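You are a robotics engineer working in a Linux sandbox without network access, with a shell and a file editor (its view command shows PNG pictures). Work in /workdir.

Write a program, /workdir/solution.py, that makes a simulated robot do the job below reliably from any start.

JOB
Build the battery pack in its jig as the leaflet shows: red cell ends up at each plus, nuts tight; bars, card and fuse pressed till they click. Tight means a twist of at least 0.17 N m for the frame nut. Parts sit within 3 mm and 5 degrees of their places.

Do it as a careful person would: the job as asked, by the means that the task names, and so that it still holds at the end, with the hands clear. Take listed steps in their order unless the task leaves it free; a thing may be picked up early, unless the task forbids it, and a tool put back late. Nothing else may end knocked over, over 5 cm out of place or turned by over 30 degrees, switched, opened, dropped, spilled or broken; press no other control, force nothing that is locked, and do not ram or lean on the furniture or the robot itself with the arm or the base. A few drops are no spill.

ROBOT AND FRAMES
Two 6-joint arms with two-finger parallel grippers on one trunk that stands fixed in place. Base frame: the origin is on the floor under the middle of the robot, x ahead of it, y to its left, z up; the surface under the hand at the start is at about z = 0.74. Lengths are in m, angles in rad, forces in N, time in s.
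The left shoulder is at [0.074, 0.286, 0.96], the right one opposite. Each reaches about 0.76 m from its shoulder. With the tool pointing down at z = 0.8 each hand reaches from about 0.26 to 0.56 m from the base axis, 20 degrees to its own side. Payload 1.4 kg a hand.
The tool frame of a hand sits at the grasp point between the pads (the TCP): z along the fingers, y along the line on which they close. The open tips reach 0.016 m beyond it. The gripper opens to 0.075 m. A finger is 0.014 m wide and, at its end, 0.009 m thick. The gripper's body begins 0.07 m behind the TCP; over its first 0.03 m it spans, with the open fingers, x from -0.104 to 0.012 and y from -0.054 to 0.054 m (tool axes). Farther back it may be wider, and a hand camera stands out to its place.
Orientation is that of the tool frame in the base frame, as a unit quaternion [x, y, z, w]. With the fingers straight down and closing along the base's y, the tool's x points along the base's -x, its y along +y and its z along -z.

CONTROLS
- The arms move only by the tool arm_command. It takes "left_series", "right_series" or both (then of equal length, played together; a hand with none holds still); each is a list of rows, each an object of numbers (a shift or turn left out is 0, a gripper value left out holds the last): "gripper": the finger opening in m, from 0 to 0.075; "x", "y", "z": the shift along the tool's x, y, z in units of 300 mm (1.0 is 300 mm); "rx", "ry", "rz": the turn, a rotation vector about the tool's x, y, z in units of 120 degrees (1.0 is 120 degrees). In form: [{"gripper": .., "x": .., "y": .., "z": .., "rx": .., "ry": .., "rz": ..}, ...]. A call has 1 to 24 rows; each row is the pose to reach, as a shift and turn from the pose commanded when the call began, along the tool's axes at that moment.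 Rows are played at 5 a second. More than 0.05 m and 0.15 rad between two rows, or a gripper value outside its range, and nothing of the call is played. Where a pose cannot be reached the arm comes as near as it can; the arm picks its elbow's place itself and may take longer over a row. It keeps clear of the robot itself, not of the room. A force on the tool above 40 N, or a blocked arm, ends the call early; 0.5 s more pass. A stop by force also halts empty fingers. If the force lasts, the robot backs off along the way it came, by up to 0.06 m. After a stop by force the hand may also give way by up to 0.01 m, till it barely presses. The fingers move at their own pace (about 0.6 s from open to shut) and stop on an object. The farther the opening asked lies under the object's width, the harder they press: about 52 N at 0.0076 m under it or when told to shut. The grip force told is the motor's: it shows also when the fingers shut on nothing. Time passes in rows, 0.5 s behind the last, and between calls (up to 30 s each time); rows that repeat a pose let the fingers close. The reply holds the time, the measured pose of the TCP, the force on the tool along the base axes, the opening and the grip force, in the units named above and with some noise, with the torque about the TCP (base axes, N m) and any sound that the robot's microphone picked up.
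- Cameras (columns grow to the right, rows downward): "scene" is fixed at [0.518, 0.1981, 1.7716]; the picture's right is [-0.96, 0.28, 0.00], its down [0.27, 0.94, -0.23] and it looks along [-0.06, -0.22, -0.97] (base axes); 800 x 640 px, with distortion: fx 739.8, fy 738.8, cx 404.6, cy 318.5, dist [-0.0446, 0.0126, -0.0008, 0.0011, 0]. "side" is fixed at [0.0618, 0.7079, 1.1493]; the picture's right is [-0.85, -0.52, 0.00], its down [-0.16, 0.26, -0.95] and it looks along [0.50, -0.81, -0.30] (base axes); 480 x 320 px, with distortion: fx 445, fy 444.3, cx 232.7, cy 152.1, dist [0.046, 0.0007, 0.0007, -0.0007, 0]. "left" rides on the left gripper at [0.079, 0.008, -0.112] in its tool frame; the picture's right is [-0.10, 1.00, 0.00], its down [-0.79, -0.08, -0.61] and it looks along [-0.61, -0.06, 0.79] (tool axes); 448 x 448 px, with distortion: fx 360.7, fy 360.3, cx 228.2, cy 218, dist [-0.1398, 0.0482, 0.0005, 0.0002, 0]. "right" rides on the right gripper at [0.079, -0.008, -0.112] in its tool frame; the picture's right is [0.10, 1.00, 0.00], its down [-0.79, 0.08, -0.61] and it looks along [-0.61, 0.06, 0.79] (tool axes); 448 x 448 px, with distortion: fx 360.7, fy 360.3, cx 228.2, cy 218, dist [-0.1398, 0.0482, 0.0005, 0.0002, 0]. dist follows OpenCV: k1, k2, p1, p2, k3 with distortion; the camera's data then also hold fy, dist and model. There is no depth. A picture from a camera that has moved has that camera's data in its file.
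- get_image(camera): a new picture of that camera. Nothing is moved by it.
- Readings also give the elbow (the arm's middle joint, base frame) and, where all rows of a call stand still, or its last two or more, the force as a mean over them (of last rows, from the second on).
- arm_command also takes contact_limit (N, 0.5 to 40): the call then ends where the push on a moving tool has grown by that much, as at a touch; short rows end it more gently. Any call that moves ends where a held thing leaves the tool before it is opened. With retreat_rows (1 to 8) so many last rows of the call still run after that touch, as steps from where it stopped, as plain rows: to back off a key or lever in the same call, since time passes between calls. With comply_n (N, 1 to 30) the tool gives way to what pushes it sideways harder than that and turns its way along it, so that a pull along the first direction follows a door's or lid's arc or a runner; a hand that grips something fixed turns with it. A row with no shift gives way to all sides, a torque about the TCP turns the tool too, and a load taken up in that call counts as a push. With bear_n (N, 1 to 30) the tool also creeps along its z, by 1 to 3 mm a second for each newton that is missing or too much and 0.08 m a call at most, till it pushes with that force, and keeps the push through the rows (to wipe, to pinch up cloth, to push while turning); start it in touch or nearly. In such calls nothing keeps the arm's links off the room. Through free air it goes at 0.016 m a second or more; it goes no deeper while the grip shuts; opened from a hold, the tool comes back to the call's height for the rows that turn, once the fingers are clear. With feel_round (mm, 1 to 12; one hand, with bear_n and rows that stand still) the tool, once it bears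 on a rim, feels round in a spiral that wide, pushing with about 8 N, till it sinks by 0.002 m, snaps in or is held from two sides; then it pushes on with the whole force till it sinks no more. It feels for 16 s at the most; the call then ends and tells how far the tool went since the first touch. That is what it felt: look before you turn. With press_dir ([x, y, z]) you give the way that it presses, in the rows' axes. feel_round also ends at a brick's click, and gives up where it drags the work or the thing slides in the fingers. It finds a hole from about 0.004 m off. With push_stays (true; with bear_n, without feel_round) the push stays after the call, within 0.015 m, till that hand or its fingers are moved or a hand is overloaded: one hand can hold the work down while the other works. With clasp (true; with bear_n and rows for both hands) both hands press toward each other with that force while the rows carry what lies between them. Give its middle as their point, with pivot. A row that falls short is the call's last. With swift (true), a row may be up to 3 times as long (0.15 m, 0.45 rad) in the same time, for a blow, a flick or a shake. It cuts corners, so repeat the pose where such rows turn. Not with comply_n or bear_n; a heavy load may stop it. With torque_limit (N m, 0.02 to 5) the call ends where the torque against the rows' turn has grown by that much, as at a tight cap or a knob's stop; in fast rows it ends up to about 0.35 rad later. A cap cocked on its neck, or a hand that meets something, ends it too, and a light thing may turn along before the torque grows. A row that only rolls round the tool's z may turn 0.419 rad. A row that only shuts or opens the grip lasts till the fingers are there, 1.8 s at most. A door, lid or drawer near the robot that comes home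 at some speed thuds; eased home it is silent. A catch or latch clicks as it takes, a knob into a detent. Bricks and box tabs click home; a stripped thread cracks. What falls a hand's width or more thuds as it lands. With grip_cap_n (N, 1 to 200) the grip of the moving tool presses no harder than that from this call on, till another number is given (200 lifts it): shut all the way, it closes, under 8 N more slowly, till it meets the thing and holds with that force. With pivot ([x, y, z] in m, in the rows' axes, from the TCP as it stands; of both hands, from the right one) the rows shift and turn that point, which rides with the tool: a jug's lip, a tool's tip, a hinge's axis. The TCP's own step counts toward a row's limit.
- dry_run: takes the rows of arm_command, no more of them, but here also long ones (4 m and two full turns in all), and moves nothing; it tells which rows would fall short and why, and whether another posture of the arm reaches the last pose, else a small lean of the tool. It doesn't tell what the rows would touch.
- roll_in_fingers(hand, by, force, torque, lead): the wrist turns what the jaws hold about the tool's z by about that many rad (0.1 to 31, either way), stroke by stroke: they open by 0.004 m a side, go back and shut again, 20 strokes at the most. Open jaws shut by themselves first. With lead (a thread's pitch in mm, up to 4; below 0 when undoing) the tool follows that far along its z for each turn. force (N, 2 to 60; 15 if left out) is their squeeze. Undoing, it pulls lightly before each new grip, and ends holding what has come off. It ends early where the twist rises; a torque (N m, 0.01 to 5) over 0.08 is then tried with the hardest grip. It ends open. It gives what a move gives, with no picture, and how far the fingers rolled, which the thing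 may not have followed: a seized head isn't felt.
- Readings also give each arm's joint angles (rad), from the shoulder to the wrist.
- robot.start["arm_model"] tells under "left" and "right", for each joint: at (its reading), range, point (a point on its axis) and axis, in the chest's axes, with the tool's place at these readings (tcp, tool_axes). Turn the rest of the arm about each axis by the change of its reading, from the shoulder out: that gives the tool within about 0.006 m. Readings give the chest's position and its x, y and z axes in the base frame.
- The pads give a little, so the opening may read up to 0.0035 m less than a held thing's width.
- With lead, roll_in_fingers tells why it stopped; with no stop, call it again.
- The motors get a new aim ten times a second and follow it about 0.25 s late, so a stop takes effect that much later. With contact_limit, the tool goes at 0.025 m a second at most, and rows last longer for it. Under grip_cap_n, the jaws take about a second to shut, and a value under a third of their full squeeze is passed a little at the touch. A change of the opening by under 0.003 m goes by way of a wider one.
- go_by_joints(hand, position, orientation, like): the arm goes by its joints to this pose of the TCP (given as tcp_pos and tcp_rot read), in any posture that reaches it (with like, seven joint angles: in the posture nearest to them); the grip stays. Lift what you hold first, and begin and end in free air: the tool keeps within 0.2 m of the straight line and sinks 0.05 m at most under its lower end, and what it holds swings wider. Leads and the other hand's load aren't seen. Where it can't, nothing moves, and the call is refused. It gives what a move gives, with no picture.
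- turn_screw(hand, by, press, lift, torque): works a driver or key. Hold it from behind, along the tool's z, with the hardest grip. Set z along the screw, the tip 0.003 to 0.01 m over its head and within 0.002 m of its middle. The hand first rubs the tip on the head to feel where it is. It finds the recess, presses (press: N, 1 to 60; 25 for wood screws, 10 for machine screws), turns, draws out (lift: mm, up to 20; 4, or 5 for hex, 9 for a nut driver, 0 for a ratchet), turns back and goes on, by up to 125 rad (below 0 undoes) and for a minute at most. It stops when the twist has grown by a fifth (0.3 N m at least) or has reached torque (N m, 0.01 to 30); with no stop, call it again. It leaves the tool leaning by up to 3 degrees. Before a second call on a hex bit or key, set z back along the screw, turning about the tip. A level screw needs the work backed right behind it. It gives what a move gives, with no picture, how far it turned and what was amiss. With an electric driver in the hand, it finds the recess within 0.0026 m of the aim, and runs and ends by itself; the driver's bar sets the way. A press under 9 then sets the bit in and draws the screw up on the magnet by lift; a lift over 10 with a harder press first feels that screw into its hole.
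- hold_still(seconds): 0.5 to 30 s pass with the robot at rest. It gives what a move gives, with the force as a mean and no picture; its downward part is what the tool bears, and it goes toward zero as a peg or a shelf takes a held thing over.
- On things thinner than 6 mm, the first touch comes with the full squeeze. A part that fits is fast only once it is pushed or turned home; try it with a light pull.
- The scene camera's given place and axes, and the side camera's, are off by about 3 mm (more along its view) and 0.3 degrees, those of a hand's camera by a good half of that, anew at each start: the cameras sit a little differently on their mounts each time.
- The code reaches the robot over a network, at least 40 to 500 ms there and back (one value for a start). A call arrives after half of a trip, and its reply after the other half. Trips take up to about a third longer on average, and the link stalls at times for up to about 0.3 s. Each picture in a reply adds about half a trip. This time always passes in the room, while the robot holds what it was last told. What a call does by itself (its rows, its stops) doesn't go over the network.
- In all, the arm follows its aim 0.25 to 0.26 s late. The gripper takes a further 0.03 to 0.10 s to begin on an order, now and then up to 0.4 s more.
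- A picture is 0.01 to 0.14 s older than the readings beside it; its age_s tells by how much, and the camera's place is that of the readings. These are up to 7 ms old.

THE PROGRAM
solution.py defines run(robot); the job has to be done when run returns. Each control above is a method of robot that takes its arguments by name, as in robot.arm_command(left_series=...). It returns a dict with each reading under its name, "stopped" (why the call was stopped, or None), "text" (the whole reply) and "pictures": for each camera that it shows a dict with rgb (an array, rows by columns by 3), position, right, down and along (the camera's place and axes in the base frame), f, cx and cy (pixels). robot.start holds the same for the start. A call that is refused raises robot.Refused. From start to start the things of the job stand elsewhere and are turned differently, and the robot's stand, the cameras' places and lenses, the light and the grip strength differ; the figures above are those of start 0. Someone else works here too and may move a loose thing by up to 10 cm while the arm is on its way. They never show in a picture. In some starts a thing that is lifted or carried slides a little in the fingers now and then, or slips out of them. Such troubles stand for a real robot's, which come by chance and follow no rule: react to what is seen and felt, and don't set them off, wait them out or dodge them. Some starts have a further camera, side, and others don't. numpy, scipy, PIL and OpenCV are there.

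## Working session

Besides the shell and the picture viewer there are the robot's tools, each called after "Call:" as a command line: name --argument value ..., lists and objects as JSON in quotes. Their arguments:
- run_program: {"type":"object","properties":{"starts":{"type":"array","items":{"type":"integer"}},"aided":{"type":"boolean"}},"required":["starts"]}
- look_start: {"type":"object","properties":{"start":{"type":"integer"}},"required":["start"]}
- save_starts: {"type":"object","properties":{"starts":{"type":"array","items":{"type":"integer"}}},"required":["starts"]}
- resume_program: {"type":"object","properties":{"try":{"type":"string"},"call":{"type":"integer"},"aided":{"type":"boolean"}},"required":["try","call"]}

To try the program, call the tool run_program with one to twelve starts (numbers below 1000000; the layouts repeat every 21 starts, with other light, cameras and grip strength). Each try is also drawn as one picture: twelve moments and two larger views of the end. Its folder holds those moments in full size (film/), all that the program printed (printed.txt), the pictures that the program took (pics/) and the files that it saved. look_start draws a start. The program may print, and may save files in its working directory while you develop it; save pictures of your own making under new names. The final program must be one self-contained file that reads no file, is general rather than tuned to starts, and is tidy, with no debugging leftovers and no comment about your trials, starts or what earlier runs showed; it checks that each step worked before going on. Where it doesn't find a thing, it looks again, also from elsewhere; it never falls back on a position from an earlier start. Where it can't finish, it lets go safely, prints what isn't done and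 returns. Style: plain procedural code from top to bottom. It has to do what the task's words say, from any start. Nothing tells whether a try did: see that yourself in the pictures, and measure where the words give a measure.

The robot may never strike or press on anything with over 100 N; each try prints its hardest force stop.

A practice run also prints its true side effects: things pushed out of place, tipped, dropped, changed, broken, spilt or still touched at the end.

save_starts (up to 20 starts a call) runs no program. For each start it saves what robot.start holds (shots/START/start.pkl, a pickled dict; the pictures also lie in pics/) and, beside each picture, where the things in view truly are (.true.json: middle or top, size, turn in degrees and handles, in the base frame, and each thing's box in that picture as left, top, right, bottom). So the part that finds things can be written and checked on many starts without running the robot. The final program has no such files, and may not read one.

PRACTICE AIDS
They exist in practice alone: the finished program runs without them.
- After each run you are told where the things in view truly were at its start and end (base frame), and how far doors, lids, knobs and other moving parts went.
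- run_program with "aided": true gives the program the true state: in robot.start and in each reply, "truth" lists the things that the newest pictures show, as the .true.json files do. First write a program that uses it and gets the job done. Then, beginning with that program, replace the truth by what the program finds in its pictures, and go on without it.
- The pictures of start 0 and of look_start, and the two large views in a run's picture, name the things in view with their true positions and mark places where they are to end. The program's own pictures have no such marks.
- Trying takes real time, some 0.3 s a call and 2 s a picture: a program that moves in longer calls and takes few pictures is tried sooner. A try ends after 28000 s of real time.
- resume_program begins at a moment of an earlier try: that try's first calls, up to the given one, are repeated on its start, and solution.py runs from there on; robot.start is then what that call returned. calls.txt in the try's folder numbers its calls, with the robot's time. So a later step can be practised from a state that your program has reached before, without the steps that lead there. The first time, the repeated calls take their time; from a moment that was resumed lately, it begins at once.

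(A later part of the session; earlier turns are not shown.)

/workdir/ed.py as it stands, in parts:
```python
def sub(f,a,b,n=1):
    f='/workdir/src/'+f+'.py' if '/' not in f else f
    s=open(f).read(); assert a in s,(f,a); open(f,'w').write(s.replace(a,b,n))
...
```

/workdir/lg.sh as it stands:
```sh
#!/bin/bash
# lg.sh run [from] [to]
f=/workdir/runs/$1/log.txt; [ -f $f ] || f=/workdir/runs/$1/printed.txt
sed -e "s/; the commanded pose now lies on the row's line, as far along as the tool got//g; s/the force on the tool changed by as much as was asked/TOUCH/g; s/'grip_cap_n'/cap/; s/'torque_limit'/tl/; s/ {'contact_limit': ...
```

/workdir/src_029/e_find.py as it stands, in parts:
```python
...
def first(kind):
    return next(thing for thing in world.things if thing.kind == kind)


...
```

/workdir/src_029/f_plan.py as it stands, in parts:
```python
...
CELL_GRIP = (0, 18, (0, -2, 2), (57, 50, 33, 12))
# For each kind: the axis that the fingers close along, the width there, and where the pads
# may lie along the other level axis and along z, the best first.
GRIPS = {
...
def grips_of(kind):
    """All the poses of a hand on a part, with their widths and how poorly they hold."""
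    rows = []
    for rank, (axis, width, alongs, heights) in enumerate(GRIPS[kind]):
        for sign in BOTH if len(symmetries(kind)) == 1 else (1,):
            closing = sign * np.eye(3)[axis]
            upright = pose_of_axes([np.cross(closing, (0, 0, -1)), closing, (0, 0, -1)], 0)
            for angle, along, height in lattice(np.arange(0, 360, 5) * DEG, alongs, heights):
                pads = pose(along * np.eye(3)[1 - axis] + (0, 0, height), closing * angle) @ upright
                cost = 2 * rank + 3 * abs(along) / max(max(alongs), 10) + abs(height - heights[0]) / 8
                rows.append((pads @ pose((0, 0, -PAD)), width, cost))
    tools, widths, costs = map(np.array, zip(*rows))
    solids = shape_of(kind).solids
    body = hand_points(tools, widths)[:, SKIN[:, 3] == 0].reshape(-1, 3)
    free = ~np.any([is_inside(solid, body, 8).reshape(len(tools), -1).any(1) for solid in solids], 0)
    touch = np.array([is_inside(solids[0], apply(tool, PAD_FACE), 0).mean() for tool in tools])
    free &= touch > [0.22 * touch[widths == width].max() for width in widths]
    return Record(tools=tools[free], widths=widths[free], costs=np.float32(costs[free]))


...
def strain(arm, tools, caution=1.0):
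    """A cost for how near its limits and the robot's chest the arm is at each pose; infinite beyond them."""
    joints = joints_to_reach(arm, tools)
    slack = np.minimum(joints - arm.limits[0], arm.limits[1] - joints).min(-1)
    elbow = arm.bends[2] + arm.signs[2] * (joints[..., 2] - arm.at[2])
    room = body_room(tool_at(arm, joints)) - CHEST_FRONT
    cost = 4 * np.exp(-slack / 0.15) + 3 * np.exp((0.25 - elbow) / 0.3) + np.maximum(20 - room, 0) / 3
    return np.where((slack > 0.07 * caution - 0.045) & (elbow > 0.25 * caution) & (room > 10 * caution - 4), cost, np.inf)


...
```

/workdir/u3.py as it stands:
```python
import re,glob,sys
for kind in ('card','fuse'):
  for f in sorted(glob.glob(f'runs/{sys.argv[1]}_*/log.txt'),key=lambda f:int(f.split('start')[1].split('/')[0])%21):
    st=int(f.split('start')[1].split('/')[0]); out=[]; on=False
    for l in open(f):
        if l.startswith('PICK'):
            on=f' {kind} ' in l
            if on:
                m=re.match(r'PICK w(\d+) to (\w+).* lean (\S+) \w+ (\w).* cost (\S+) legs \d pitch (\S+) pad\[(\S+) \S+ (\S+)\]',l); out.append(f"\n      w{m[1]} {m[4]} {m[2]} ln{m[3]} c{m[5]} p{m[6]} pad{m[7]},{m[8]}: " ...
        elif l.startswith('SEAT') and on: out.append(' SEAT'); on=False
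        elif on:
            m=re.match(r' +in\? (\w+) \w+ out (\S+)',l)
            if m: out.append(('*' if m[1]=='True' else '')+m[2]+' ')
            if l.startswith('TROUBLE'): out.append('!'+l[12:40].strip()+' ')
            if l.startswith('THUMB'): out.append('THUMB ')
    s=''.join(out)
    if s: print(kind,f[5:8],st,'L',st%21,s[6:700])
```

```bash
cd /workdir; python u3.py '02[6-9]' | cut -c1-330
```

```text
card 029 126 L 0  w60 r holder ln0.00 c5.4 p43/45 pad-7.0,30.0: 14.2 *1.9 *0.6  SEAT
card 028 0 L 0  w60 r holder ln0.00 c5.1 p43/45 pad-6.0,30.0: 13.4 *2.6 0.9 0.9 
      w60 r holder ln0.00 c6.4 p59/50 pad-6.0,30.0: !card is stuck in the pack *2.3 THUMB 2.8 !card is not fast in its plac *2.8 2.8 THUMB *1.4  SEAT
card 029 127 L 1  w60 r holder ln0.00 c4.7 p38/40 pad-7.0,30.0: 12.2 *1.9 *0.9  SEAT
card 028 23 L 2  w6 r holder ln-0.23 c10.5 p5/5 pad0.0,34.0: *8.8 3.8 3.8 
      w60 l holder ln0.00 c7.4 p68/60 pad0.0,30.0: !card is not where it was !ard is to be seen !ard is to be seen 
card 029 128 L 2  w6 r holder ln-0.23 c10.0 p10/10 pad0.0,34.0: !right hand is held up *5.4 
      w6 r holder ln-0.23 c10.1 p19/20 pad0.0,34.0: 13.7 14.0 !right hand is held up 15.4 19.6 15.3 20.1 15.2 20.2 20.7 20.4 20.3 16.2 20.8 20.9 20.5 20.5 !card does not go into its pl !right hand is held up 
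      w60 r node ln0.00 c26.7 p11/10 pad-7.0,30.0: 
      w60 r holder ln0.23 c17.3 p-15/75 pad-7.0,30.0: *7.7 *1.8 THUMB !card is not fast in its plac *0.0 THUMB *-1.5  SEAT
card 029 130 L 4  w6 r holder ln-0.23 c10.0 p10/10 pad0.0,34.0: *8.8 *2.2 THUMB *-0.1  SEAT
card 028 4 L 4  w6 r holder ln-0.23 c10.3 p10/10 pad0.0,37.0: 9.6 9.8 14.2 14.1 15.9 16.2 16.0 9.6 15.8 10.2 13.8 16.0 15.6 14.9 !card does not go into its pl 14.4 14.0 *3.0 
      w6 r holder ln-0.23 c10.6 p20/20 pad0.0,37.0: 17.3 11.6 18.0 !right hand is held up 17.4 17.0 *3.6 
      w6 r holder ln-0.23 c10.8 p-5/-5 pad0.0,37.0: !right hand is held up !right hand is held up !e is no room to put the card 
card 028 5 L 5  w6 r holder ln-0.23 c10.2 p0/0 pad0.0,34.0: 14.6 14.4 15.6 9.3 15.5 14.4 16.1 14.2 15.6 14.4 16.3 16.2 15.7 15.6 !card does not go into its pl 11.4 11.4 15.1 15.0 11.2 15.4 15.3 13.7 15.2 11.1 15.2 15.6 15.6 11.7 !card does not go into its pl *1.4 
      w60 r holder ln0.00 c7.4 p39/40 pad-7.0,30.0: !card is not where it was 
card 029 131 L 5  w60 r holder ln0.00 c8.0 p43/45 pad-6.0,30.0: *0.8 *0.7  SEAT
card 028 7 L 7  w60 r holder ln0.00 c6.2 p48/50 pad-3.0,34.0: 13.7 *2.5 0.6 0.6 
      w60 l holder ln0.00 c7.6 p62/55 pad-6.0,30.0: !card is stuck in the pack 2.4 2.4 
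      w60 r holder ln0.00 c7.6 p60/55 pad-3.0,30.0: !card is stuck in the pack *5.1 5.1 THUMB 4.3 !card is not fast in its plac *4.3 4.3 THUMB *0.6  SEAT
card 028 29 L 8  w6 r holder ln-0.23 c10.3 p5/5 pad0.0,37.0: 9.6 9.6 15.8 14.9 15.0 14.7 14.5 14.3 15.1 *8.0 3.9 3.9 
      w60 l holder ln0.00 c6.8 p-13/-6 pad0.0,30.0: !card is stuck in the pack *7.6 7.6 THUMB 5.9 !card is not fast in its plac *5.9 5.9 THUMB 6.1 !card is not fast in its plac *6.1 6.1 THUMB 2.5 !card is not fast in its plac *2.5 2.5 THUMB 2.6 !card is not fast in its plac *2.6 *2.6 
      w60 l holder ln0.00 c21.6 p-16/-15 pad0.0,34.0: !card is stuck in the pack *3.4 3.4 THUMB 3.4 !card is not fast in its plac *3.4 3.4 THUMB !card is not fast in its plac 
      w29 r card ln0.28 c28.8 p-20/70 pad-7.6,26.0: 11.5 11.7 *7.7 
card 028 8 L 8  w6 r holder ln-0.23 c10.5 p5/5 pad0.0,34.0: 15.1 14.4 15.3 15.1 15.1 11.6 !right hand is held up *4.0 
      w6 r holder ln-0.23 c10.0 p15/15 pad0.0,34.0: 13.1 13.2 !right hand is held up *4.3 
      w6 r holder ln-0.23 c12.8 p-4/-5 pad0.0,37.0: 16.6 10.9 9.6 14.9 9.3 9.9 15.6 15.4 15.0 *8.6 *2.3 THUMB *0.8  SEAT
      w29 r card ln0.28 c31.6 p-20/70 pad-7.6,22.0: *7.9 
card 029 134 L 8  w6 r holder ln-0.23 c10.5 p1/0 pad0.0,34.0: 15.8 *10.1 *1.4 THUMB *0.5  SEAT
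      w29 r card ln-0.28 c28.1 p-25/65 pad7.6,22.0: 8.1 11.7 *7.8 
card 029 135 L 9  w60 r holder ln0.00 c6.4 p54/55 pad-3.0,30.0: 13.8 13.2 14.0 14.1 14.0 13.5 13.8 13.6 13.9 14.2 13.7 *3.9 *2.3 THUMB *-0.6  SEAT
card 028 31 L 10  w6 r holder ln0.00 c2.3 p10/10 pad0.0,34.0: !card slipped out of the fing !card cannot be reached !card cannot be reached !card cannot be reached !card cannot be reached !card cannot be reached !card cannot be reached !card cannot be reached 
card 029 137 L 11  w60 r holder ln0.00 c8.3 p39/40 pad-7.0,30.0: !card slipped out of the fing 
      w60 r node ln0.00 c38.4 p29/-10 pad7.0,30.0: !card is not where it was !ard is to be seen 
card 029 139 L 13  w60 r holder ln0.00 c5.4 p44/45 pad-6.0,30.0: 14.1 12.8 13.9 14.1 14.1 *1.2 *1.8 THUMB *-0.4  SEAT
card 028 14 L 14  w6 r holder ln-0.23 c9.9 p10/10 pad0.0,34.0: 14.0 14.0 14.8 13.3 14.6 13.3 14.9 13.0 14.5 12.9 14.6 14.4 14.3 12.8 !card does not go into its pl 11.6 11.8 13.1 12.8 13.3 12.0 27.2 !right hand is held up !right hand is held up 
card 028 35 L 14  w6 r holder ln-0.23 c10.5 p10/10 pad0.0,34.0: 9.1 14.9 9.8 15.5 9.8 15.2 16.1 16.2 11.4 11.6 !right hand is held up 15.9 16.4 16.2 *2.9 
      w6 r holder ln-0.23 c10.2 p-1/0 pad0.0,34.0: 12.5 12.1 !right hand is held up 14.8 14.5 16.5 16.2 13.9 16.6 !right hand is held up !right hand is held up 
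      w6 r holder ln-0.23 c13.7 p0/0 pad0.0,34.0: *8.7 *2.3 THUMB *1.4  SEAT
card 029 140 L 14  w6 r holder ln-0.23 c10.8 p1/0 pad0.0,37.0: !right hand is held up 16.6 16.3 14.3 14.2 16.7 18.5 18.3 18.1 13.2 17.1 17.1 17.4 17.3 12.8 !card does not go into its pl *4.1 
      w6 r holder ln-0.23 c13.7 p5/5 pad0.0,34.0: 16.4 16.8 17.1 16.5 16.6 17.1 16.8 16.8 16.6 16.3 17.2 16.8 16.2 16.2 !card does not go into its pl 14.0 13.8 13.6 13.3 13.1 12.9 12.9 12.6 12.8 12.5 12.3 12.2 12.0 11.7 !card does not go into its pl 12.0 11.7 12.3 12.7 12.1 12.8 12.8 12.3 12.5 23.0 !right hand is held up 
      w60 r node ln0.00 c37.5 p11/10 pad-7.0,30.0: 
      w60 r card ln0.23 c28.2 p-25/65 pad-7.0,30.0: 11.5 12.2 11.5 
fuse 029 126 L 0  w29 r holder ln0.28 c14.5 p-5/85 pad-5.2,22.0: !right arm was stopped: stopp !e is no room to put the fuse !e is no room to put the fuse 
      w29 r holder ln0.00 c5.5 p45/45 pad-5.2,26.0: !fingers missed the fuse 
      w29 r holder ln0.00 c5.9 p55/55 pad-3.0,26.0: !fingers missed the fuse 
      w29 r holder ln-0.28 c10.0 p25/25 pad-3.0,22.0: !fuse is not where it was 
      w29 r node ln-0.00 c19.9 p0/0 pad5.2,26.0: !fingers missed the fuse 
      w29 r holder ln0.00 c11.6 p55/55 pad-5.2,26.0: !fingers missed the fuse 
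      w29 r holder ln0.00 c13.8 p40/40 pad-7.6,26.0: !fingers missed the fuse 
      w8 r holder ln0.28 c14.3 p15/15 pad0.0,26.0: !fingers missed the fuse 
      w8
fuse 028 0 L 0  w29 r node ln0.00 c21.4 p15/15 pad-7.6,26.0: 
      w29 r holder ln0.00 c7.1 p-25/65 pad-7.6,22.0: 10.6 11.3 *6.6 
fuse 029 127 L 1  w29 r node ln0.00 c19.1 p35/35 pad-7.6,22.0: 
      w29 r holder ln0.00 c7.8 p-25/65 pad-7.6,26.0: 11.0 *6.2 *0.7  SEAT
fuse 029 128 L 2  w29 r holder ln0.00 c9.2 p50/-40 pad7.6,26.0: 11.3 !right hand is held up 
      w29 r holder ln0.00 c13.9 p55/-35 pad7.6,26.0: !fuse is not where it was 
      w29 r holder ln0.00 c17.9 p70/-20 pad7.6,26.0: *4.7 *-0.7  SEAT
fuse 029 130 L 4  w29 r node ln0.00 c19.3 p40/40 pad-7.6,22.0: 
      w29 l holder ln0.00 c8.4 p-25/65 pad-7.6,26.0: 11.9 11.7 11.9 11.7 11.8 *7.2 *0.5  SEAT
fuse 029 131 L 5  w29 r holder ln0.28 c15.5 p-10/80 pad-5.2,22.0: !fuse slipped out of the fing 
      w29 r holder ln0.00 c8.2 p50/50 pad-3.0,26.0: !fingers missed the fuse 
      w8 r holder ln0.28 c9.9 p10/10 pad0.0,26.0: !fuse is not where it was 
      w8 r holder ln-0.28 c10.2 p5/5 pad0.0,26.0: !fingers missed the fuse 
      w8 r holder ln-0.28 c10.5 p15/15 pad0.0,26.0: !fingers missed the fuse 
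      w8 r holder ln0.28 c10.5 p20/20 pad0.0,29.0: !fingers missed the fuse 
      w8 r holder ln0.28 c10.9 p-5/-5 pad0.0,29.0: !fingers missed the fuse 
      w8 r holder ln-0.28 c11.0 p-5/-5 pad-0.0,29.0: !fingers missed the fuse 
      w8 r holder ln-0.28 c11.7 p25/25 pad0.0,29.0: !fingers missed the 
fuse 028 7 L 7  w29 r node ln0.00 c18.8 p15/15 pad-7.6,22.0: 
      w29 r holder ln0.00 c8.1 p-25/65 pad-7.6,22.0: 11.3 10.9 *6.7 *0.7  SEAT
fuse 028 29 L 8  w29 r card ln0.28 c28.8 p-20/70 pad-7.6,26.0: 11.5 11.7 *7.7 
      w8 r holder ln0.28 c10.3 p5/5 pad0.0,29.0: 11.5 12.2 
fuse 028 8 L 8  w29 r card ln0.28 c31.6 p-20/70 pad-7.6,22.0: *7.9 
fuse 029 134 L 8  w29 r card ln-0.28 c28.1 p-25/65 pad7.6,22.0: 8.1 11.7 *7.8 
      w8 r holder ln-0.28 c10.3 p5/5 pad0.0,29.0: 9.9 10.2 13.3 10.5 13.5 13.9 14.0 !right hand is held up !e is no room to put the fuse !e is no room to put the fuse 
      w8 r holder ln0.28 c13.6 p15/15 pad0.0,29.0: !fingers missed the fuse 
      w8 r holder ln-0.28 c14.6 p15/15 pad0.0,29.0: !fingers missed the fuse 
      w8 r holder ln0.28 c18.6 p15/15 pad0.0,29.0: !fingers missed the fuse 
      w8 r holder ln-0.28 c19.6 p15/15 pad0.0,29.0: !fingers missed the fuse 
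      w8 r holder ln0.28 c23.6 p15/15 pad0.0,29.0: !fingers missed the fuse 
      w8 r holder ln-0.28 c24.6 p15/15 pad0.0,29.0: !fingers missed the fuse 
fuse 029 135 L 9  w29 r node ln0.00 c19.2 p25/25 pad-7.6,22.0: 
      w29 r holder ln0.00 c10.1 p-25/65 pad-7.6,22.0: *6.4 
fuse 029 139 L 13  w29 r node ln0.00 c18.7 p25/25 pad-7.6,22.0: 
      w29 r holder ln0.00 c8.0 p-25/65 pad-7.6,26.0: 10.9 11.7 10.7 11.7 10.2 11.6 12.1 11.5 12.0 *6.6 *0.5  SEAT
fuse 028 35 L 14  w29 r node ln-0.00 c42.8 p15/15 pad-7.6,22.0: 
```

```bash
cd /workdir; ./lg.sh 029_start128 636 760 | grep -v "^   search" | cut -c1-170 | sed 's/ TOUCH TOUCH/ T/; s/{.contact_limit.: 7}/L7/' | head -150
```

```text
  637 t1232 l n14 d[-176.8 404.4 107.8] got[-181.0 404.2 106.7] F[-0.9 -0.6 -1.1] gap0.0  
  638 t1237 r n21 d[303.3 297.3 -153.0] got[302.1 296.0 -152.9] F[-4.8 -1.0 0.7] gap19.6  
  639 look r hand [1.1 0.1 -0.3 0.1 0 0.2] 
  640 t1240 r n4 d[1.1 2.4 -20.1] got[1.5 2.9 -21.4] F[2.6 0.4 -0.1] gap19.6  
  641 look r hand [1.2 0.9 0.3 -0.1 -0.1 0.1] 
  642 t1242 r n3 d[0.7 0.6 -18.2] got[2.8 2.0 -17.2] F[0.4 -0.2 0.4] gap19.6  
  643 t1244 r n2 d[-2.0 -1.5 -1.0] got[-1.4 -1.8 -1.5] F[-2.0 -0.5 -0.9] gap19.6  
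  644 t1245 r n3 d[0 0 0] got[-0.3 0.9 0.2] F[-1.6 -1.1 0.3] gap5.2  
  645 t1247 r n4 d[0.0 -0.2 39.9] got[0.6 -0.3 38.4] F[3.4 0.6 0.2] gap5.2  
  646 t1252 r n18 d[-168.1 257.4 7.1] got[-169.2 257.3 11.3] F[-0.8 -1.5 0.6] gap3.0  
    AIM [-0.7 0] 13.7
  647 look r hand [0.7 0.8 -1.2 -0.1 0 0] card 0.53/0.91[-1.5 -0.2 0 -0.1 0.8 0]
  648 t1254 r n3 d[2.5 1.1 -19.0] got[2.6 0.7 -16.7] F[-1.1 -0.2 7.7] gap3.0  
  649 look r hand [0.4 0.6 -1.0 -0.1 -0.1 0.2] card 0.55/0.88[-0.1 -0.2 -0.1 0.2 0 0.1]
  650 t1257 r n2 d[0.7 1.3 -5.3] got[1.7 -1.1 -3.0] F[-5.4 -5.3 13.1] gap3.0  
TROUBLE the right hand is held up
CLEAR HANDS
  651 t1258 r n3 d[0.2 -0.1 24.8] got[0.8 2.3 16.2] F[-0.9 0.5 -1.7] gap3.0  
PUT card [499.7 -232.7 741.1]
  652 t1263 r n18 d[165.9 -258.5 -14.9] got[165.4 -259.1 -12.2] F[0.5 -0.3 1.4] gap3.0  
    AIM [-0.7 0] 12.6
  653 look r hand [0.1 0.3 -0.3 0.1 -0.1 0.1] card 0.50/0.91[0.1 -0.4 0 -0.5 0 -0.1]
  654 t1266 r n3 d[-0.3 0.8 -17.1] got[0.8 1.5 -16.7] F[0.2 0.4 1.0] gap3.0  
  655 look r hand [-0.3 0.5 -0.3 0 -0.2 0] card 0.50/0.89[0 -0.3 0 -0.3 0.1 0.1]
  656 t1268 r n2 d[-0.3 -0.5 -3.0] got[1.2 0.3 -4.8] F[-3.8 -0.3 0.3] gap3.0  
  657 t1269 r n2 d[-1.6 -1.1 1.7] got[-0.5 -1.0 0] F[3.9 0.8 -1.2] gap3.0  
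  658 t1270 r n2 d[-1.2 0 1.8] got[-0.1 0.2 1.4] F[2.6 0.1 -1.3] gap3.0  
  659 t1272 r n2 d[-1.1 -0.3 0.4] got[-0.4 -0.1 0.5] F[4.6 0.4 -0.4] gap3.0  
  660 t1273 r n2 d[-0.6 -0.1 -0.2] got[-0.2 0.1 0.4] F[3.9 1.8 -1.7] gap3.0  
  661 t1276 r n13 d[-0.1 0.1 -16.1] got[0.6 -0.5 -10.2] F[-0.4 -0.3 1.4] gap3.0 T
  662 t1278 r n5 d[0 0 -5.9] got[0.0 0.2 -0.2] F[-1.0 0 1.2] gap3.0 L7 T
      lower card [0 0.3 15.5] -> [0.8 -0.2 5.0][0.1 -0.8 0.2]
  663 look r hand [0.1 0.6 -0.4 -0.1 -0.1 0.1] card 0.49/0.81[0.0 -0.3 0 -0.2 -0.1 0]
      in? True card out 5.4 [0.2 -0.6 5.4][-0.1 -0.8 0.2]
  664 t1281 r n3 d[0.0 0 0] got[-0.5 0 -1.1] F[-0.1 0.5 0] gap12.1  
  665 t1282 r n3 d[0.0 -0.1 24.9] got[-0.2 0 22.1] F[0.8 -0.5 -1.0] gap12.1  
  666 look r hand [-0.1 0.7 0.7 0 -0.2 0] card 0.71/0.66[-0.1 -0.4 0.6 -0.8 0.4 0.3]
  667 t1285 r n4 d[0 -0.2 39.9] got[1.3 0.6 40.3] F[0.8 -0.4 -0.6] gap12.1  
PICK w6 to holder lean -0.23 card right at[499.7 -233.1 741.8] cost 10.1 legs 1 pitch 19/20 pad[0.0 0 34.0]
  669 t1287 r n3 d[0.9 -1.5 -25.3] got[1.2 -1.1 -21.3] F[-0.5 0.6 1.1] gap19.9  
  670 look r hand [-0.6 0.4 -0.3 0.1 -0.2 0] card 0.74/0.61[-0.2 -0.9 0.6 -0.5 0.2 -0.1]
  671 t1290 r n4 d[0.2 -1.0 -24.2] got[1.3 0 -24.6] F[0.0 -0.2 1.0] gap19.9  
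  672 look r hand [0.6 0.5 -0.4 -0.1 -0.2 0.1] card 0.65/0.62[0.0 -0.6 0.4 -0.1 0 0]
  673 t1292 r n3 d[-0.4 -0.4 -19.3] got[0.3 0.2 -20.0] F[0.0 -0.9 0.2] gap19.9  
  674 t1293 r n2 d[-0.6 -0.5 0.7] got[-1.3 -0.1 -0.6] F[3.7 -0.4 -0.1] gap19.9  
  675 t1294 r n2 d[0.7 -0.3 1.3] got[0.2 -0.8 0] F[2.3 1.0 -0.9] gap19.9  
  676 t1296 r n2 d[0.5 0.4 1.3] got[1.3 0.9 1.5] F[4.4 1.2 -0.7] gap19.9  
  677 t1297 r n3 d[0.0 0 0] got[-0.8 -0.2 -0.5] F[2.2 0.2 0.2] gap5.0  
  678 t1299 r n4 d[0.0 -0.1 39.9] got[1.1 0 38.7] F[0.4 -0.2 -1.7] gap5.0  
  679 t1304 r n18 d[-168.0 259.6 7.0] got[-169.2 259.2 9.9] F[0.7 -0.7 1.0] gap5.1  
    AIM [-0.7 0] 13.7
      SLID card 1.4
  680 look r hand [0.7 1.5 -1.0 -0.2 -0.1 0.1] card 0.71/0.72[1.6 3.9 1.6 2.8 -2.5 -0.3]
  681 t1307 r n3 d[2.9 0.6 -19.3] got[5.1 1.8 -19.5] F[-1.1 -2.7 0.1] gap5.1  
  682 t1308 r n2 d[-2.6 -1.5 0.4] got[-1.6 -1.0 -0.4] F[1.0 1.5 -0.3] gap5.1  
  683 look r hand [0.7 1.3 -0.1 -0.1 0 0] card 0.72/0.71[0 0.2 0.4 0.6 0 0.1]
  684 t1310 r n2 d[0.5 0.6 -1.9] got[-0.1 -0.3 -1.2] F[-2.1 -2.5 0.9] gap5.1  
  685 t1311 r n2 d[0.5 0.9 -0.8] got[-0.4 0.5 -0.8] F[-1.7 -3.0 0.7] gap5.1  
  686 t1313 r n2 d[0.9 0.3 0] got[0.5 -0.5 -0.2] F[0.3 0 3.1] gap5.1  
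  687 t1314 r n2 d[0.4 1.1 0.2] got[0.0 0.4 0.1] F[-2.4 -2.8 1.0] gap5.1  
  688 t1315 r n2 d[0.4 0.7 0.1] got[0.0 0 0] F[-1.7 -2.0 1.1] gap5.1  
  689 t1317 r n11 d[-0.1 0.1 -13.2] got[-0.2 2.0 -4.0] F[1.2 1.3 2.7] gap5.1 T
  690 t1318 r n8 d[-0.1 0.1 -9.1] got[0.5 -0.2 -0.2] F[-1.7 -1.8 0.9] gap5.1 T
      lower card [-0.3 -0.7 16.1] -> [-0.1 1.2 11.8][-0.1 -12.9 -0.7]
  691 look r hand [0.6 0.5 -0.8 0 0 0.3] card 0.66/0.72[0 -0.3 0.9 0.5 0.1 0.1]
      in? False card out 13.7 [-1.0 0.1 13.2][0.4 -12.7 -0.8]
  692 t1321 r n2 d[0.0 -0.1 8.9] got[1.1 0.5 5.1] F[-0.3 -0.6 -1.8] gap5.1  
    AIM [-2.0 0] 13.7
  693 look r hand [1.1 1.2 -0.2 -0.2 0 0.1] card 0.69/0.71[0 -0.2 0.2 0 0 0.1]
  694 t1323 r n2 d[-0.2 0.8 0.5] got[0.7 1.5 1.4] F[0.1 0.5 -1.6] gap5.1  
  695 look r hand [0.9 0.4 -0.2 -0.1 -0.2 0.1] card 0.71/0.69[0 -0.1 0.2 0 0 0.1]
  696 t1326 r n2 d[-0.4 0.5 -3.4] got[1.0 1.1 -0.4] F[-0.3 -2.2 2.6] gap5.1  
  697 t1327 r n2 d[-1.4 -0.5 -3.1] got[-0.2 0.2 -0.6] F[-1.0 -3.1 5.1] gap5.1  
  698 t1328 r n2 d[-1.4 -0.9 -2.6] got[0.1 -1.4 -1.9] F[-2.5 -1.6 9.7] gap5.1  
  699 t1330 r n2 d[-1.5 0.4 -0.7] got[-1.6 0.4 -3.6] F[-1.1 -2.6 -0.1] gap5.1  
  700 t1331 r n2 d[-0.1 -0.3 2.8] got[0.3 -0.2 0.7] F[0.6 0.7 -0.3] gap5.1  
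  701 t1333 r n9 d[-0.1 0.1 -11.0] got[-0.3 0 -1.0] F[-0.3 -1.1 2.1] gap5.1 T
  702 t1334 r n8 d[-0.1 0.1 -10.0] got[-0.1 0.1 -0.2] F[1.0 0.2 0.3] gap5.1 T
      lower card [-1.0 0 14.0] -> [-1.1 0.1 12.9][0.2 -13.6 -0.4]
  703 look r hand [0.6 0.1 -0.7 -0.1 -0.1 0.2] card 0.70/0.70[0 -0.2 0.2 0 0 0]
      in? False card out 14.0 [-1.4 -0.7 13.5][0.3 -13.4 -0.5]
  704 t1337 r n2 d[0.0 -0.1 8.6] got[0.2 0.1 5.9] F[-0.1 -0.4 -2.3] gap5.1  
    AIM [0.6 0] 13.7
  705 look r hand [1.0 1.0 -0.1 -0.1 -0.1 0.1] card 0.64/0.70[-0.1 0 0.1 0.1 0.1 0.1]
  706 t1339 r n2 d[3.6 1.7 -0.5] got[3.2 1.6 1.4] F[-0.2 -1.1 0.4] gap5.1  
  707 t1340 r n2 d[0.6 0.3 -2.0] got[1.3 1.5 -1.3] F[-2.1 -1.7 0.6] gap5.1  
  708 t1342 r n2 d[-0.6 -1.4 -0.6] got[0.0 -0.2 0.1] F[0.9 1.6 3.0] gap5.1  
  709 t1343 r n2 d[-0.6 -1.2 -0.7] got[0.0 -0.1 -0.4] F[1.3 2.6 3.6] gap5.1  
  710 look r hand [-1.3 1.7 -1.1 0 -0.3 -0.2] card 0.73/0.71[0.0 -0.1 0.2 0.1 0 0]
  711 t1345 r n2 d[1.6 -2.1 -4.3] got[1.8 0.1 -1.3] F[-3.0 -2.3 6.6] gap5.1  
  712 t1346 r n2 d[-0.2 -2.2 -3.0] got[0.4 0 -0.5] F[-2.7 -0.2 11.3] gap5.1  
  713 t1348 r n2 d[-0.5 -2.2 -2.3] got[0.1 -0.2 -1.0] F[-3.4 -1.0 13.4] gap5.1  
TROUBLE the right hand is held up
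CLEAR HANDS
  714 t1349 r n3 d[0.1 -0.2 24.8] got[-2.6 -8.0 14.0] F[0.2 0.7 -1.8] gap5.1  
PUT card [499.8 -232.7 741.2]
  715 t1355 r n18 d[157.3 -253.0 -11.5] got[157.7 -253.9 -5.8] F[-1.6 -0.2 1.1] gap5.1  
    AIM [-0.7 0] 13.6
  716 look r hand [0.7 0.3 0.5 0 -0.1 0.1] card 0.73/0.73[0.0 -0.1 0.2 0 0 0]
  717 t1358 r n3 d[-1.3 2.2 -18.9] got[-0.6 3.3 -18.9] F[-0.4 0.4 0.2] gap5.1  
  718 look r hand [1.3 0.4 -0.8 0.1 -0.1 0.3] card 0.72/0.81[0.0 -0.2 0.1 0 0 0]
  719 t1360 r n2 d[0.0 0.8 -2.9] got[0.2 0.8 -3.4] F[-2.0 -0.5 2.4] gap5.1  
  720 t1361 r n10 d[0 0.1 -12.6] got[0.2 0 -0.4] F[-3.3 -0.8 0.3] gap5.1 T
  721 t1363 r n10 d[0 0.1 -12.2] got[0.0 0.2 -0.3] F[-1.6 -1.7 1.5] gap5.1 L7 T
      lower card [0.2 0 15.7] -> [0.5 0.3 14.9][0 -13.2 -0.4]
  722 look r hand [0.3 0.9 -0.3 0 0 0.1] card 0.77/0.79[0.0 -0.1 0.1 -0.1 0 0]
      in? False card out 15.4 [-0.5 -0.2 15.0][0 -13.2 -0.5]
  723 t1365 r n2 d[0.0 0 7.9] got[1.4 0.9 5.7] F[0.4 -0.4 -1.9] gap5.1  
    AIM [-2.0 0] 14.4
  724 look r hand [0.7 1.1 0.3 0 -0.2 0.2] card 0.75/0.81[0.0 -0.1 0.1 0 0 0]
  725 look r hand [-0.1 0 0.1 0 0 0] card 0.75/0.79[0.0 -0.1 0.1 0 0 0]
  726 t1368 r n2 d[-1.0 0 -3.2] got[0.6 0 -0.5] F[-0.3 -0.1 0.5] gap5.1  
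  727 t1369 r n2 d[-1.4 -0.1 -2.7] got[-0.6 0.7 -1.8] F[-3.0 -1.1 3.0] gap5.1  
  728 t1371 r n2 d[-1.1 -0.8 -1.0] got[-0.5 -0.8 0] F[1.3 -1.2 7.7] gap5.1  
  729 t1372 r n2 d[-0.6 -0.2 -1.0] got[0.0 -0.2 -0.3] F[0.1 -0.5 7.8] gap5.1  
  730 t1373 r n2 d[-0.7 -0.1 -0.7] got[0.2 0.9 -0.2] F[-3.6 -1.7 5.3] gap5.1  
  731 t1374 r n12 d[0 0.1 -14.3] got[0.4 0.1 0.5] F[-0.2 -0.8 3.9] gap5.1 T
  732 t1376 r n12 d[0 0.1 -14.8] got[0.3 -0.2 0.2] F[-1.9 -0.4 0.9] gap5.1 T
      lower card [-0.3 0.9 17.4] -> [0.4 0.9 18.1][0.2 -13.6 -0.1]
  733 look r hand [-0.1 0.2 -1.0 0.1 -0.2 0] card 0.77/0.79[0.0 -0.1 0.1 -0.1 0 0]
      in? False card out 19.6 [0.0 0.8 19.1][0.3 -13.7 -0.1]
  734 t1378 r n2 d[0 0 5.9] got[-0.8 0.4 2.2] F[0.1 0.1 -0.6] gap5.1  
    AIM [0.6 0] 16.6
  735 look r hand [0.9 1.3 0.1 0 0 0.2] card 0.73/0.77[0.0 -0.1 0.1 0 0 0]
  736 t1380 r n2 d[3.4 -0.2 0.7] got[4.7 0.7 3.5] F[0.7 0.9 0.1] gap5.1  
  737 t1382 r n2 d[-1.1 -0.8 -2.7] got[-2.2 -0.9 -2.7] F[-1.1 -0.8 0] gap5.1  
  738 look r hand [-0.8 0.4 -0.5 -0.1 -0.2 -0.2] card 0.71/0.79[0.0 -0.1 0.1 0 0 0]
  739 t1384 r n2 d[1.7 -0.6 -3.3] got[2.5 -0.2 -3.3] F[-2.9 -0.9 0.9] gap5.1  
  740 t1385 r n2 d[-0.7 -0.4 0] got[0.1 0 0] F[-2.7 -0.4 0.7] gap5.1  
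  741 t1386 r n2 d[-0.9 -0.4 0] got[0.0 -0.2 0.1] F[0.6 0.1 2.5] gap5.1  
  742 t1388 r n2 d[-0.9 -0.2 -0.1] got[-0.2 0 0.2] F[2.6 0.6 2.8] gap5.1  
  743 t1389 r n2 d[-0.6 -0.1 -0.3] got[-1.4 0 -0.1] F[-3.1 -0.4 0.3] gap5.1  
  744 t1391 r n13 d[0 0.1 -16.3] got[0.0 -1.0 -3.4] F[-0.9 -0.3 0.8] gap5.1 T
  745 t1393 r n10 d[0 0.1 -12.9] got[-0.1 0.3 -1.0] F[-3.9 0 1.3] gap5.1 L7 T
  746 t1395 r n10 d[0 0.1 -11.9] got[-0.1 0.5 -0.3] F[-2.7 -1.6 1.5] gap5.1 L7 T
      lower card [0.2 0.1 19.4] -> [0.0 -0.3 14.7][-0.1 -12.9 -0.3]
  747 look r hand [0.3 0.4 -0.5 0 -0.1 0.1] card 0.77/0.78[0 -0.1 0 -0.1 0 0]
      in? False card out 15.3 [-0.6 -0.7 15.0][-0.1 -12.8 -0.4]
  748 t1397 r n2 d[0.0 0 10.2] got[-0.1 0.5 7.2] F[1.9 -0.1 -1.2] gap5.1  
    AIM [-0.7 1.2] 16.6
  749 look r hand [0.8 0.9 0.2 -0.2 0 0.1] card 0.75/0.79[0.0 -0.1 0.1 -0.1 0 0]
  750 t1399 r n2 d[1.3 2.2 -0.1] got[1.7 2.2 0.2] F[1.9 -0.1 -1.3] gap5.1  
  751 look r hand [1.2 0.9 -0.6 -0.2 -0.1 0.3] card 0.75/0.80[0.0 -0.1 0 -0.1 0 0]
  752 t1401 r n2 d[0.6 1.4 -2.9] got[1.2 1.5 -2.7] F[1.4 0.7 -0.8] gap5.1  
  753 t1403 r n2 d[-0.7 0.1 -0.2] got[-0.1 -0.2 0] F[2.4 0.5 0.3] gap5.1  
  754 t1404 r n2 d[-0.7 0.2 -0.2] got[-0.3 0.5 0.2] F[-1.1 -0.6 -0.8] gap5.1  
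  755 t1406 r n13 d[0 0.1 -16.6] got[0.3 -0.2 -0.7] F[-1.3 -0.2 0.8] gap5.1 T
  756 t1407 r n13 d[0 0.1 -15.9] got[0.3 0.2 0] F[-0.9 -0.8 2.3] gap5.1 L7 T
      lower card [0.3 1.5 19.6] -> [1.0 1.6 18.9][-0.2 -13.5 0.3]
  757 look r hand [0.1 0.3 -0.9 0.1 -0.1 0] card 0.74/0.81[0.0 -0.1 0.1 -0.1 0 0]
```

```bash
cd /workdir; cat p1.py lib.py ed.py; ls shots | tr '\n' ' '; ls runs | tr '\n' ' '
```

```text
from lib import *
pit=lambda M:round(np.arctan2(-M[2,0],-M[2,2])/DEG)
yaw=lambda M:round(np.arctan2(M[0,1],M[1,1])/-DEG)
only=os.environ.get('ONLY')
for k in map(int,sys.argv[1:]):
    world.__dict__.update(pickle.load(open(f'v/w{k}.pkl','rb'))); world.seats=leaflet_steps()
    for a in world.arms: a.failures=[]
    done=[]; out=[]; t0=time.time()
    for s in world.seats:
        c=[t for t in known(*done) if t.kind==s.kind]
        if not c: out.append(s.kind+' MISSING'); continue
        t=c[0]
        for n in range(7 if not only or s.kind in only else 0):
            p=choose_leg(c,s)
            if p:
                t=p.thing; H=where(p.spot.base)@p.spot.held@p.grip
                if p.cost>6 or p.spot.short or only: out.append(f"{s.kind} {''.join('LR'[l[1]] for l in p.legs)} {p.cost:.0f} w{p.width:.0f} p{pit(where(t)@p.grip)}/{pit(H)} y{yaw(H)} {p.spot.base.kind[:6]}{' lean%.0f'%(offset(p.spot.local,p.spot.held)[4]*57) if p.spot.short else ''}")
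                settle(t,p.spot.base,p.spot.local,np.zeros(6))
                if p.spot.base.kind==s.base:
                    if p.spot.short:
                        try: a,tool=plan_press(t); M=where(t)@tool; out.append(f'thumb {a.name} p{pit(M)} y{yaw(M)}')
                        except Trouble as e: out.append(str(e))
                    break
                continue
            f=plan_fetch(t)
            if f:
                M=where(t)@f.grip; a=f.arm; print('fetch',t.kind,where(t)[:2,3].round(),a.name,f.roll,pit(M),yaw(M),apply(f.grip,PADS))
                keep=t.parent,t.local; settle(t,a,np.linalg.inv(f.grip),np.zeros(6)); a.held=t; t.width=f.width; r=a.read; a.read=reading_for(a,M)
                sp=spare_spot(a); a.held=None; a.read=r; settle(t,sp.base,sp.local,np.zeros(6)); out.append(f'FETCH {t.kind} {where(t)[:3,3].round()}'); continue
            w=plan_drag(t)
            if not w: out.append('UNREACHABLE '+t.kind); break
            arm,tool,shift=w.arm,w.tool,w.shift; out.append('pressed' if w.pressed else 'pushed')
            M=where(t)@tool; out.append(f'DRAG {s.kind} {where(t)[:2,3].round()} a{np.arctan2(where(t)[1,1],where(t)[0,1])/DEG:.0f} {arm.name} {shift[:2].round()} p{pit(M)} y{yaw(M)}'); t.local=pose(shift)@t.local
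        done.append(t); settle(t,first(s.base),s.local,np.zeros(6))
    print(k,where(first('jig'))[:2,3].round(),f'{time.time()-t0:.0f}s',' | '.join(out),flush=True)
import pickle,time,sys,os,glob
def source(parts):
    return ''.join(open(f'/workdir/src/{p}.py').read() for p in parts)
PARTS=['a_geom','col']+sorted(os.path.basename(p)[:-3] for p in glob.glob('/workdir/src/[b-y]_*.py'))
for p in PARTS: exec(compile(open(f'/workdir/src/{p}.py').read(),p+'.py','exec'))
from PIL import Image
np.set_printoptions(linewidth=200,suppress=True,precision=2)
def save(a,p): Image.fromarray(a).save(p)
def grid(ims,n):
    h=max(i.shape[0] for i in ims); w=max(i.shape[1] for i in ims)
    out=np.zeros((h*((len(ims)+n-1)//n),w*n,3),np.uint8)
    for k,i in enumerate(ims): out[(k//n)*h:(k//n)*h+i.shape[0],(k%n)*w:(k%n)*w+i.shape[1]]=i
    return out
def getviews(run):
    L,s=pickle.load(open(f'/workdir/runs/{run}/log.pkl','rb')); V=[]
    for l in L:
        if 'pic' in l[2]:
            c=dict(l[2]['pic']); c['name']=l[1]['camera']; c['state']=l[2]['state']; V.append(c)
    return V,s
def logged(c):
    for a in world.arms:
        note_pose(a,camera_pose(c)@np.linalg.inv(a.mount) if a.name==c['name'] else read_pose(c['state'],a.name)); a.gap=1000*c['state'][a.name+'_finger_gap']
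    return develop(c,world.scene if c['name']=='scene' else [a for a in world.arms if a.name==c['name']][0].camera)
def draw(shot,s=2,extra=()):
    im=cv2.resize(np.uint8(shot.rgb),None,fx=s,fy=s,interpolation=cv2.INTER_CUBIC)
    cs,_=cv2.findContours(cv2.resize(shot.mask,None,fx=s,fy=s),cv2.RETR_LIST,cv2.CHAIN_APPROX_NONE); cv2.drawContours(im,cs,-1,(0,255,255),1)
    pl=placed(known())+list(extra)
    if pl:
        sg=in_sight(shot,where(shot.camera),pl,pl)
        for p in pixels_of(shot,sg.edges[:,:3]): cv2.circle(im,tuple(np.round(((p+.5)*s-.5)*16).astype(int)),9,(255,0,255),-1,cv2.LINE_AA,4)
    return im
def logrun(k): return getviews(f'008_start{k}' if k<12 else f'009_start{k}')
def sub(f,a,b,n=1):
    f='/workdir/src/'+f+'.py' if '/' not in f else f
    s=open(f).read(); assert a in s,(f,a); open(f,'w').write(s.replace(a,b,n))
def cut(f,a,b,new):
    f='/workdir/src/'+f+'.py' if '/' not in f else f
    s=open(f).read(); i=s.index(a); j=s.index(b,i+1) if b else len(s); open(f,'w').write(s[:i]+new+s[j:])
0 1 10 11 12 13 14 15 16 17 18 19 2 3 4 5 6 7 8 9 001_start0 003_start0 004_start2 005_start2 006_start2 007_start0 007_start2 007_start3 008_start0 008_start1 008_start10 008_start11 008_start2 008_start3 008_start4 008_start5 008_start6 008_start7 008_start8 008_start9 009_start12 009_start13 009_start14 009_start15 009_start16 009_start17 009_start18 009_start19 010_start0 010_start1 010_start2 011_start2 012_start2 012_start3 012_start4 013_start2 013_start3 013_start4 014_start10 014_start2 014_start9 015_start2 015_start9 016_start21 016_start22 016_start23 016_start24 016_start30 016_start38 017_start22 018_start21 018_start23 018_start26 018_start28 019_start21 019_start23 019_start26 019_start44 020_start42 020_start44 020_start45 020_start47 020_start49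 020_start52 021_start50 021_start56 022_start63 022_start66 022_start67 022_start70 022_start71 022_start80 023_start67 023_start85 023_start86 024_start106 024_start107 024_start109 024_start112 024_start113 024_start114 024_start117 024_start120 024_start122 024_start124 025_start8 026_start8 027_start8 028_start0 028_start14 028_start22 028_start23 028_start29 028_start30 028_start31 028_start35 028_start4 028_start5 028_start7 028_start8 029_start126 029_start127 029_start128 029_start130 029_start131 029_start133 029_start134 029_start135 029_start137 029_start139 029_start140 029_start143 
```

```bash
cd /workdir; export OMP_NUM_THREADS=1; python - <<'E'
from ed import *
sub('f_plan','3 * np.exp((0.25 - elbow) / 0.3)','3 * np.exp((0.42 - elbow) / 0.22)')
sub('f_plan','(elbow > 0.25 * caution)','(elbow > 0.17 + 0.25 * caution)')
sub('f_plan','''# For each kind: the axis that the fingers close along, the width there, and where the pads
# may lie along the other level axis and along z, the best first.''','''# For each kind: the axis that the fingers close along, the width there, and where the pads
# may lie along the other level axis and along z, the best first. Thin parts are held poorly by their faces.''')
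sub('f_plan','cost = 2 * rank + 3 * abs(along)','cost = (40 if width < 10 else 2 * rank) + 3 * abs(along)')
E
(python p1.py 0 1 2 3 4 5 6 7 8 9 > v/pa.txt 2>&1 &  python p1.py 10 11 12 13 14 15 16 17 18 19 > v/pb.txt 2>&1; wait); cat v/pa.txt v/pb.txt
```

```text
0 [420. -64.] 22s pressed | DRAG frame [639. 116.] a90 left [-128.  -21.] p40 y-20 | fuse R 15 w29 p-5/69 y0 holder lean16 | thumb left p-20 y-170
1 [366.  25.] 20s red bar LL 23 w40 p-15/-15 y-90 node | fuse RR 20 w29 p35/35 y-60 node | fuse R 8 w29 p-25/65 y0 holder
fetch frame [592. 225.] left 0.12 0 84 [ 0.   0.  11.5]
2 [384.  65.] 12s FETCH frame [540. 240. 737.] | card R 9 w60 p44/45 y0 holder | fuse R 9 w29 p50/-40 y-180 holder
3 [374. -49.] 12s card R 9 w60 p58/60 y0 holder | fuse RL 25 w29 p45/45 y30 node | fuse L 9 w29 p50/-40 y-180 holder
4 [367. -15.] 17s pressed | DRAG frame [591. 161.] a86 left [-128.  -21.] p30 y-20 | card R 17 w60 p19/33 y0 holder lean-13 | thumb left p-20 y-170 | fuse RL 19 w29 p40/40 y60 node | fuse L 8 w29 p-25/65 y0 holder
5 [384. -83.] 14s frame LR 13 w30 p30/30 y60 node | yellow bar R 10 w16 p55/55 y90 holder | card R 8 w60 p44/45 y0 holder | fuse R 16 w29 p-10/64 y0 holder lean16 | thumb left p-20 y-170
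6 [ 365. -108.] 22s pressed | DRAG frame [607. -29.] a90 left [-107.   64.] p40 y-30 | blue bar RR 11 w40 p25/25 y60 node | card R 8 w60 p44/45 y0 holder | fuse RR 27 w29 p0/0 y-60 node | fuse R 13 w29 p-25/65 y0 holder
fetch frame [562. 128.] left 0.12 0 88 [ 0.   0.  11.5]
7 [358. -38.] 17s FETCH frame [500. 140. 737.] | blue bar R 11 w16 p45/45 y90 holder | pushed | DRAG fuse [ 408. -136.] a106 right [   0. -108.] p0 y16 | fuse RR 18 w29 p15/15 y75 node | fuse R 9 w29 p-25/65 y0 holder
8 [ 320. -134.] 17s card R 48 w6 p5/5 y90 holder lean-13 | thumb left p0 y-180 | fuse R 28 w29 p-20/54 y0 card r lean16 | fuse R 48 w8 p0/0 y90 holder lean16 | thumb left p0 y-180
9 [375.  52.] 10s card R 6 w60 p59/60 y0 holder | fuse RR 20 w29 p20/20 y90 node | fuse R 10 w29 p-25/65 y0 holder
10 [367. -26.] 24s card R 10 w60 p43/45 y0 holder | fuse RL 23 w29 p30/30 y60 node | fuse L 11 w29 p-25/65 y0 holder
fetch frame [601. 143.] left 0.12 0 88 [ 0.   0.  11.5]
11 [366. -45.] 16s FETCH frame [500. 120. 736.] | card R 9 w60 p43/45 y0 holder | fuse RR 21 w29 p10/10 y90 node | fuse R 11 w29 p50/-40 y180 holder
12 [ 433. -129.] 13s frame L 14 w30 p55/55 y-90 holder | red bar LR 11 w40 p30/30 y-15 node | fuse R 15 w29 p-5/69 y0 holder lean16 | thumb left p-20 y-170
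13 [ 374. -117.] 16s blue bar RR 11 w40 p35/35 y45 node | card MISSING | fuse RR 22 w29 p15/15 y-75 node | fuse R 8 w29 p-25/65 y0 holder
14 [ 321. -120.] 25s frame RL 13 w30 p30/30 y0 node | nut LR 7 w23 p10/10 y-75 node | card R 52 w6 p5/5 y91 holder lean-13 | thumb left p60 y-60 | fuse RR 38 w29 p0/0 y75 node | fuse R 27 w29 p-25/49 y0 card r lean16 | fuse R 48 w8 p10/10 y91 holder lean16 | thumb left p60 y-50
15 [421.  24.] 13s pressed | DRAG frame [612. 181.] a89 left [-128.    0.] p30 y-40 | fuse RR 16 w29 p0/0 y90 node | fuse R 7 w29 p-25/65 y1 holder
16 [372.  74.] 12s red bar L 8 w16 p25/25 y-91 holder | card R 6 w60 p58/60 y-1 holder | fuse LR 21 w29 p10/10 y-60 node | fuse R 11 w29 p-25/65 y-1 holder
fetch frame [583. 167.] left 0.12 0 91 [ 0.   0.  11.5]
fetch yellow bar [ 600. -112.] right 0.12 35 86 [ 0.   0.  17.5]
17 [364.  35.] 18s FETCH frame [520. 200. 741.] | pushed | DRAG yellow bar [ 578. -240.] a-90 right [ 21. 128.] p30 y0 | FETCH yellow bar [ 600. -160.  741.] | card R 6 w60 p43/45 y0 holder | fuse RR 20 w29 p0/0 y-75 node | fuse R 10 w29 p-25/65 y0 holder
18 [415. -47.] 10s frame L 6 w30 p50/50 y-90 holder | nut R 7 w23 p65/65 y-15 holder | fuse RR 19 w29 p35/35 y60 node | fuse R 7 w29 p-25/65 y0 holder
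19 [373. -79.] 13s card R 8 w60 p59/60 y0 holder | fuse RL 20 w29 p0/0 y-75 node | fuse L 11 w29 p50/-40 y-180 holder
```

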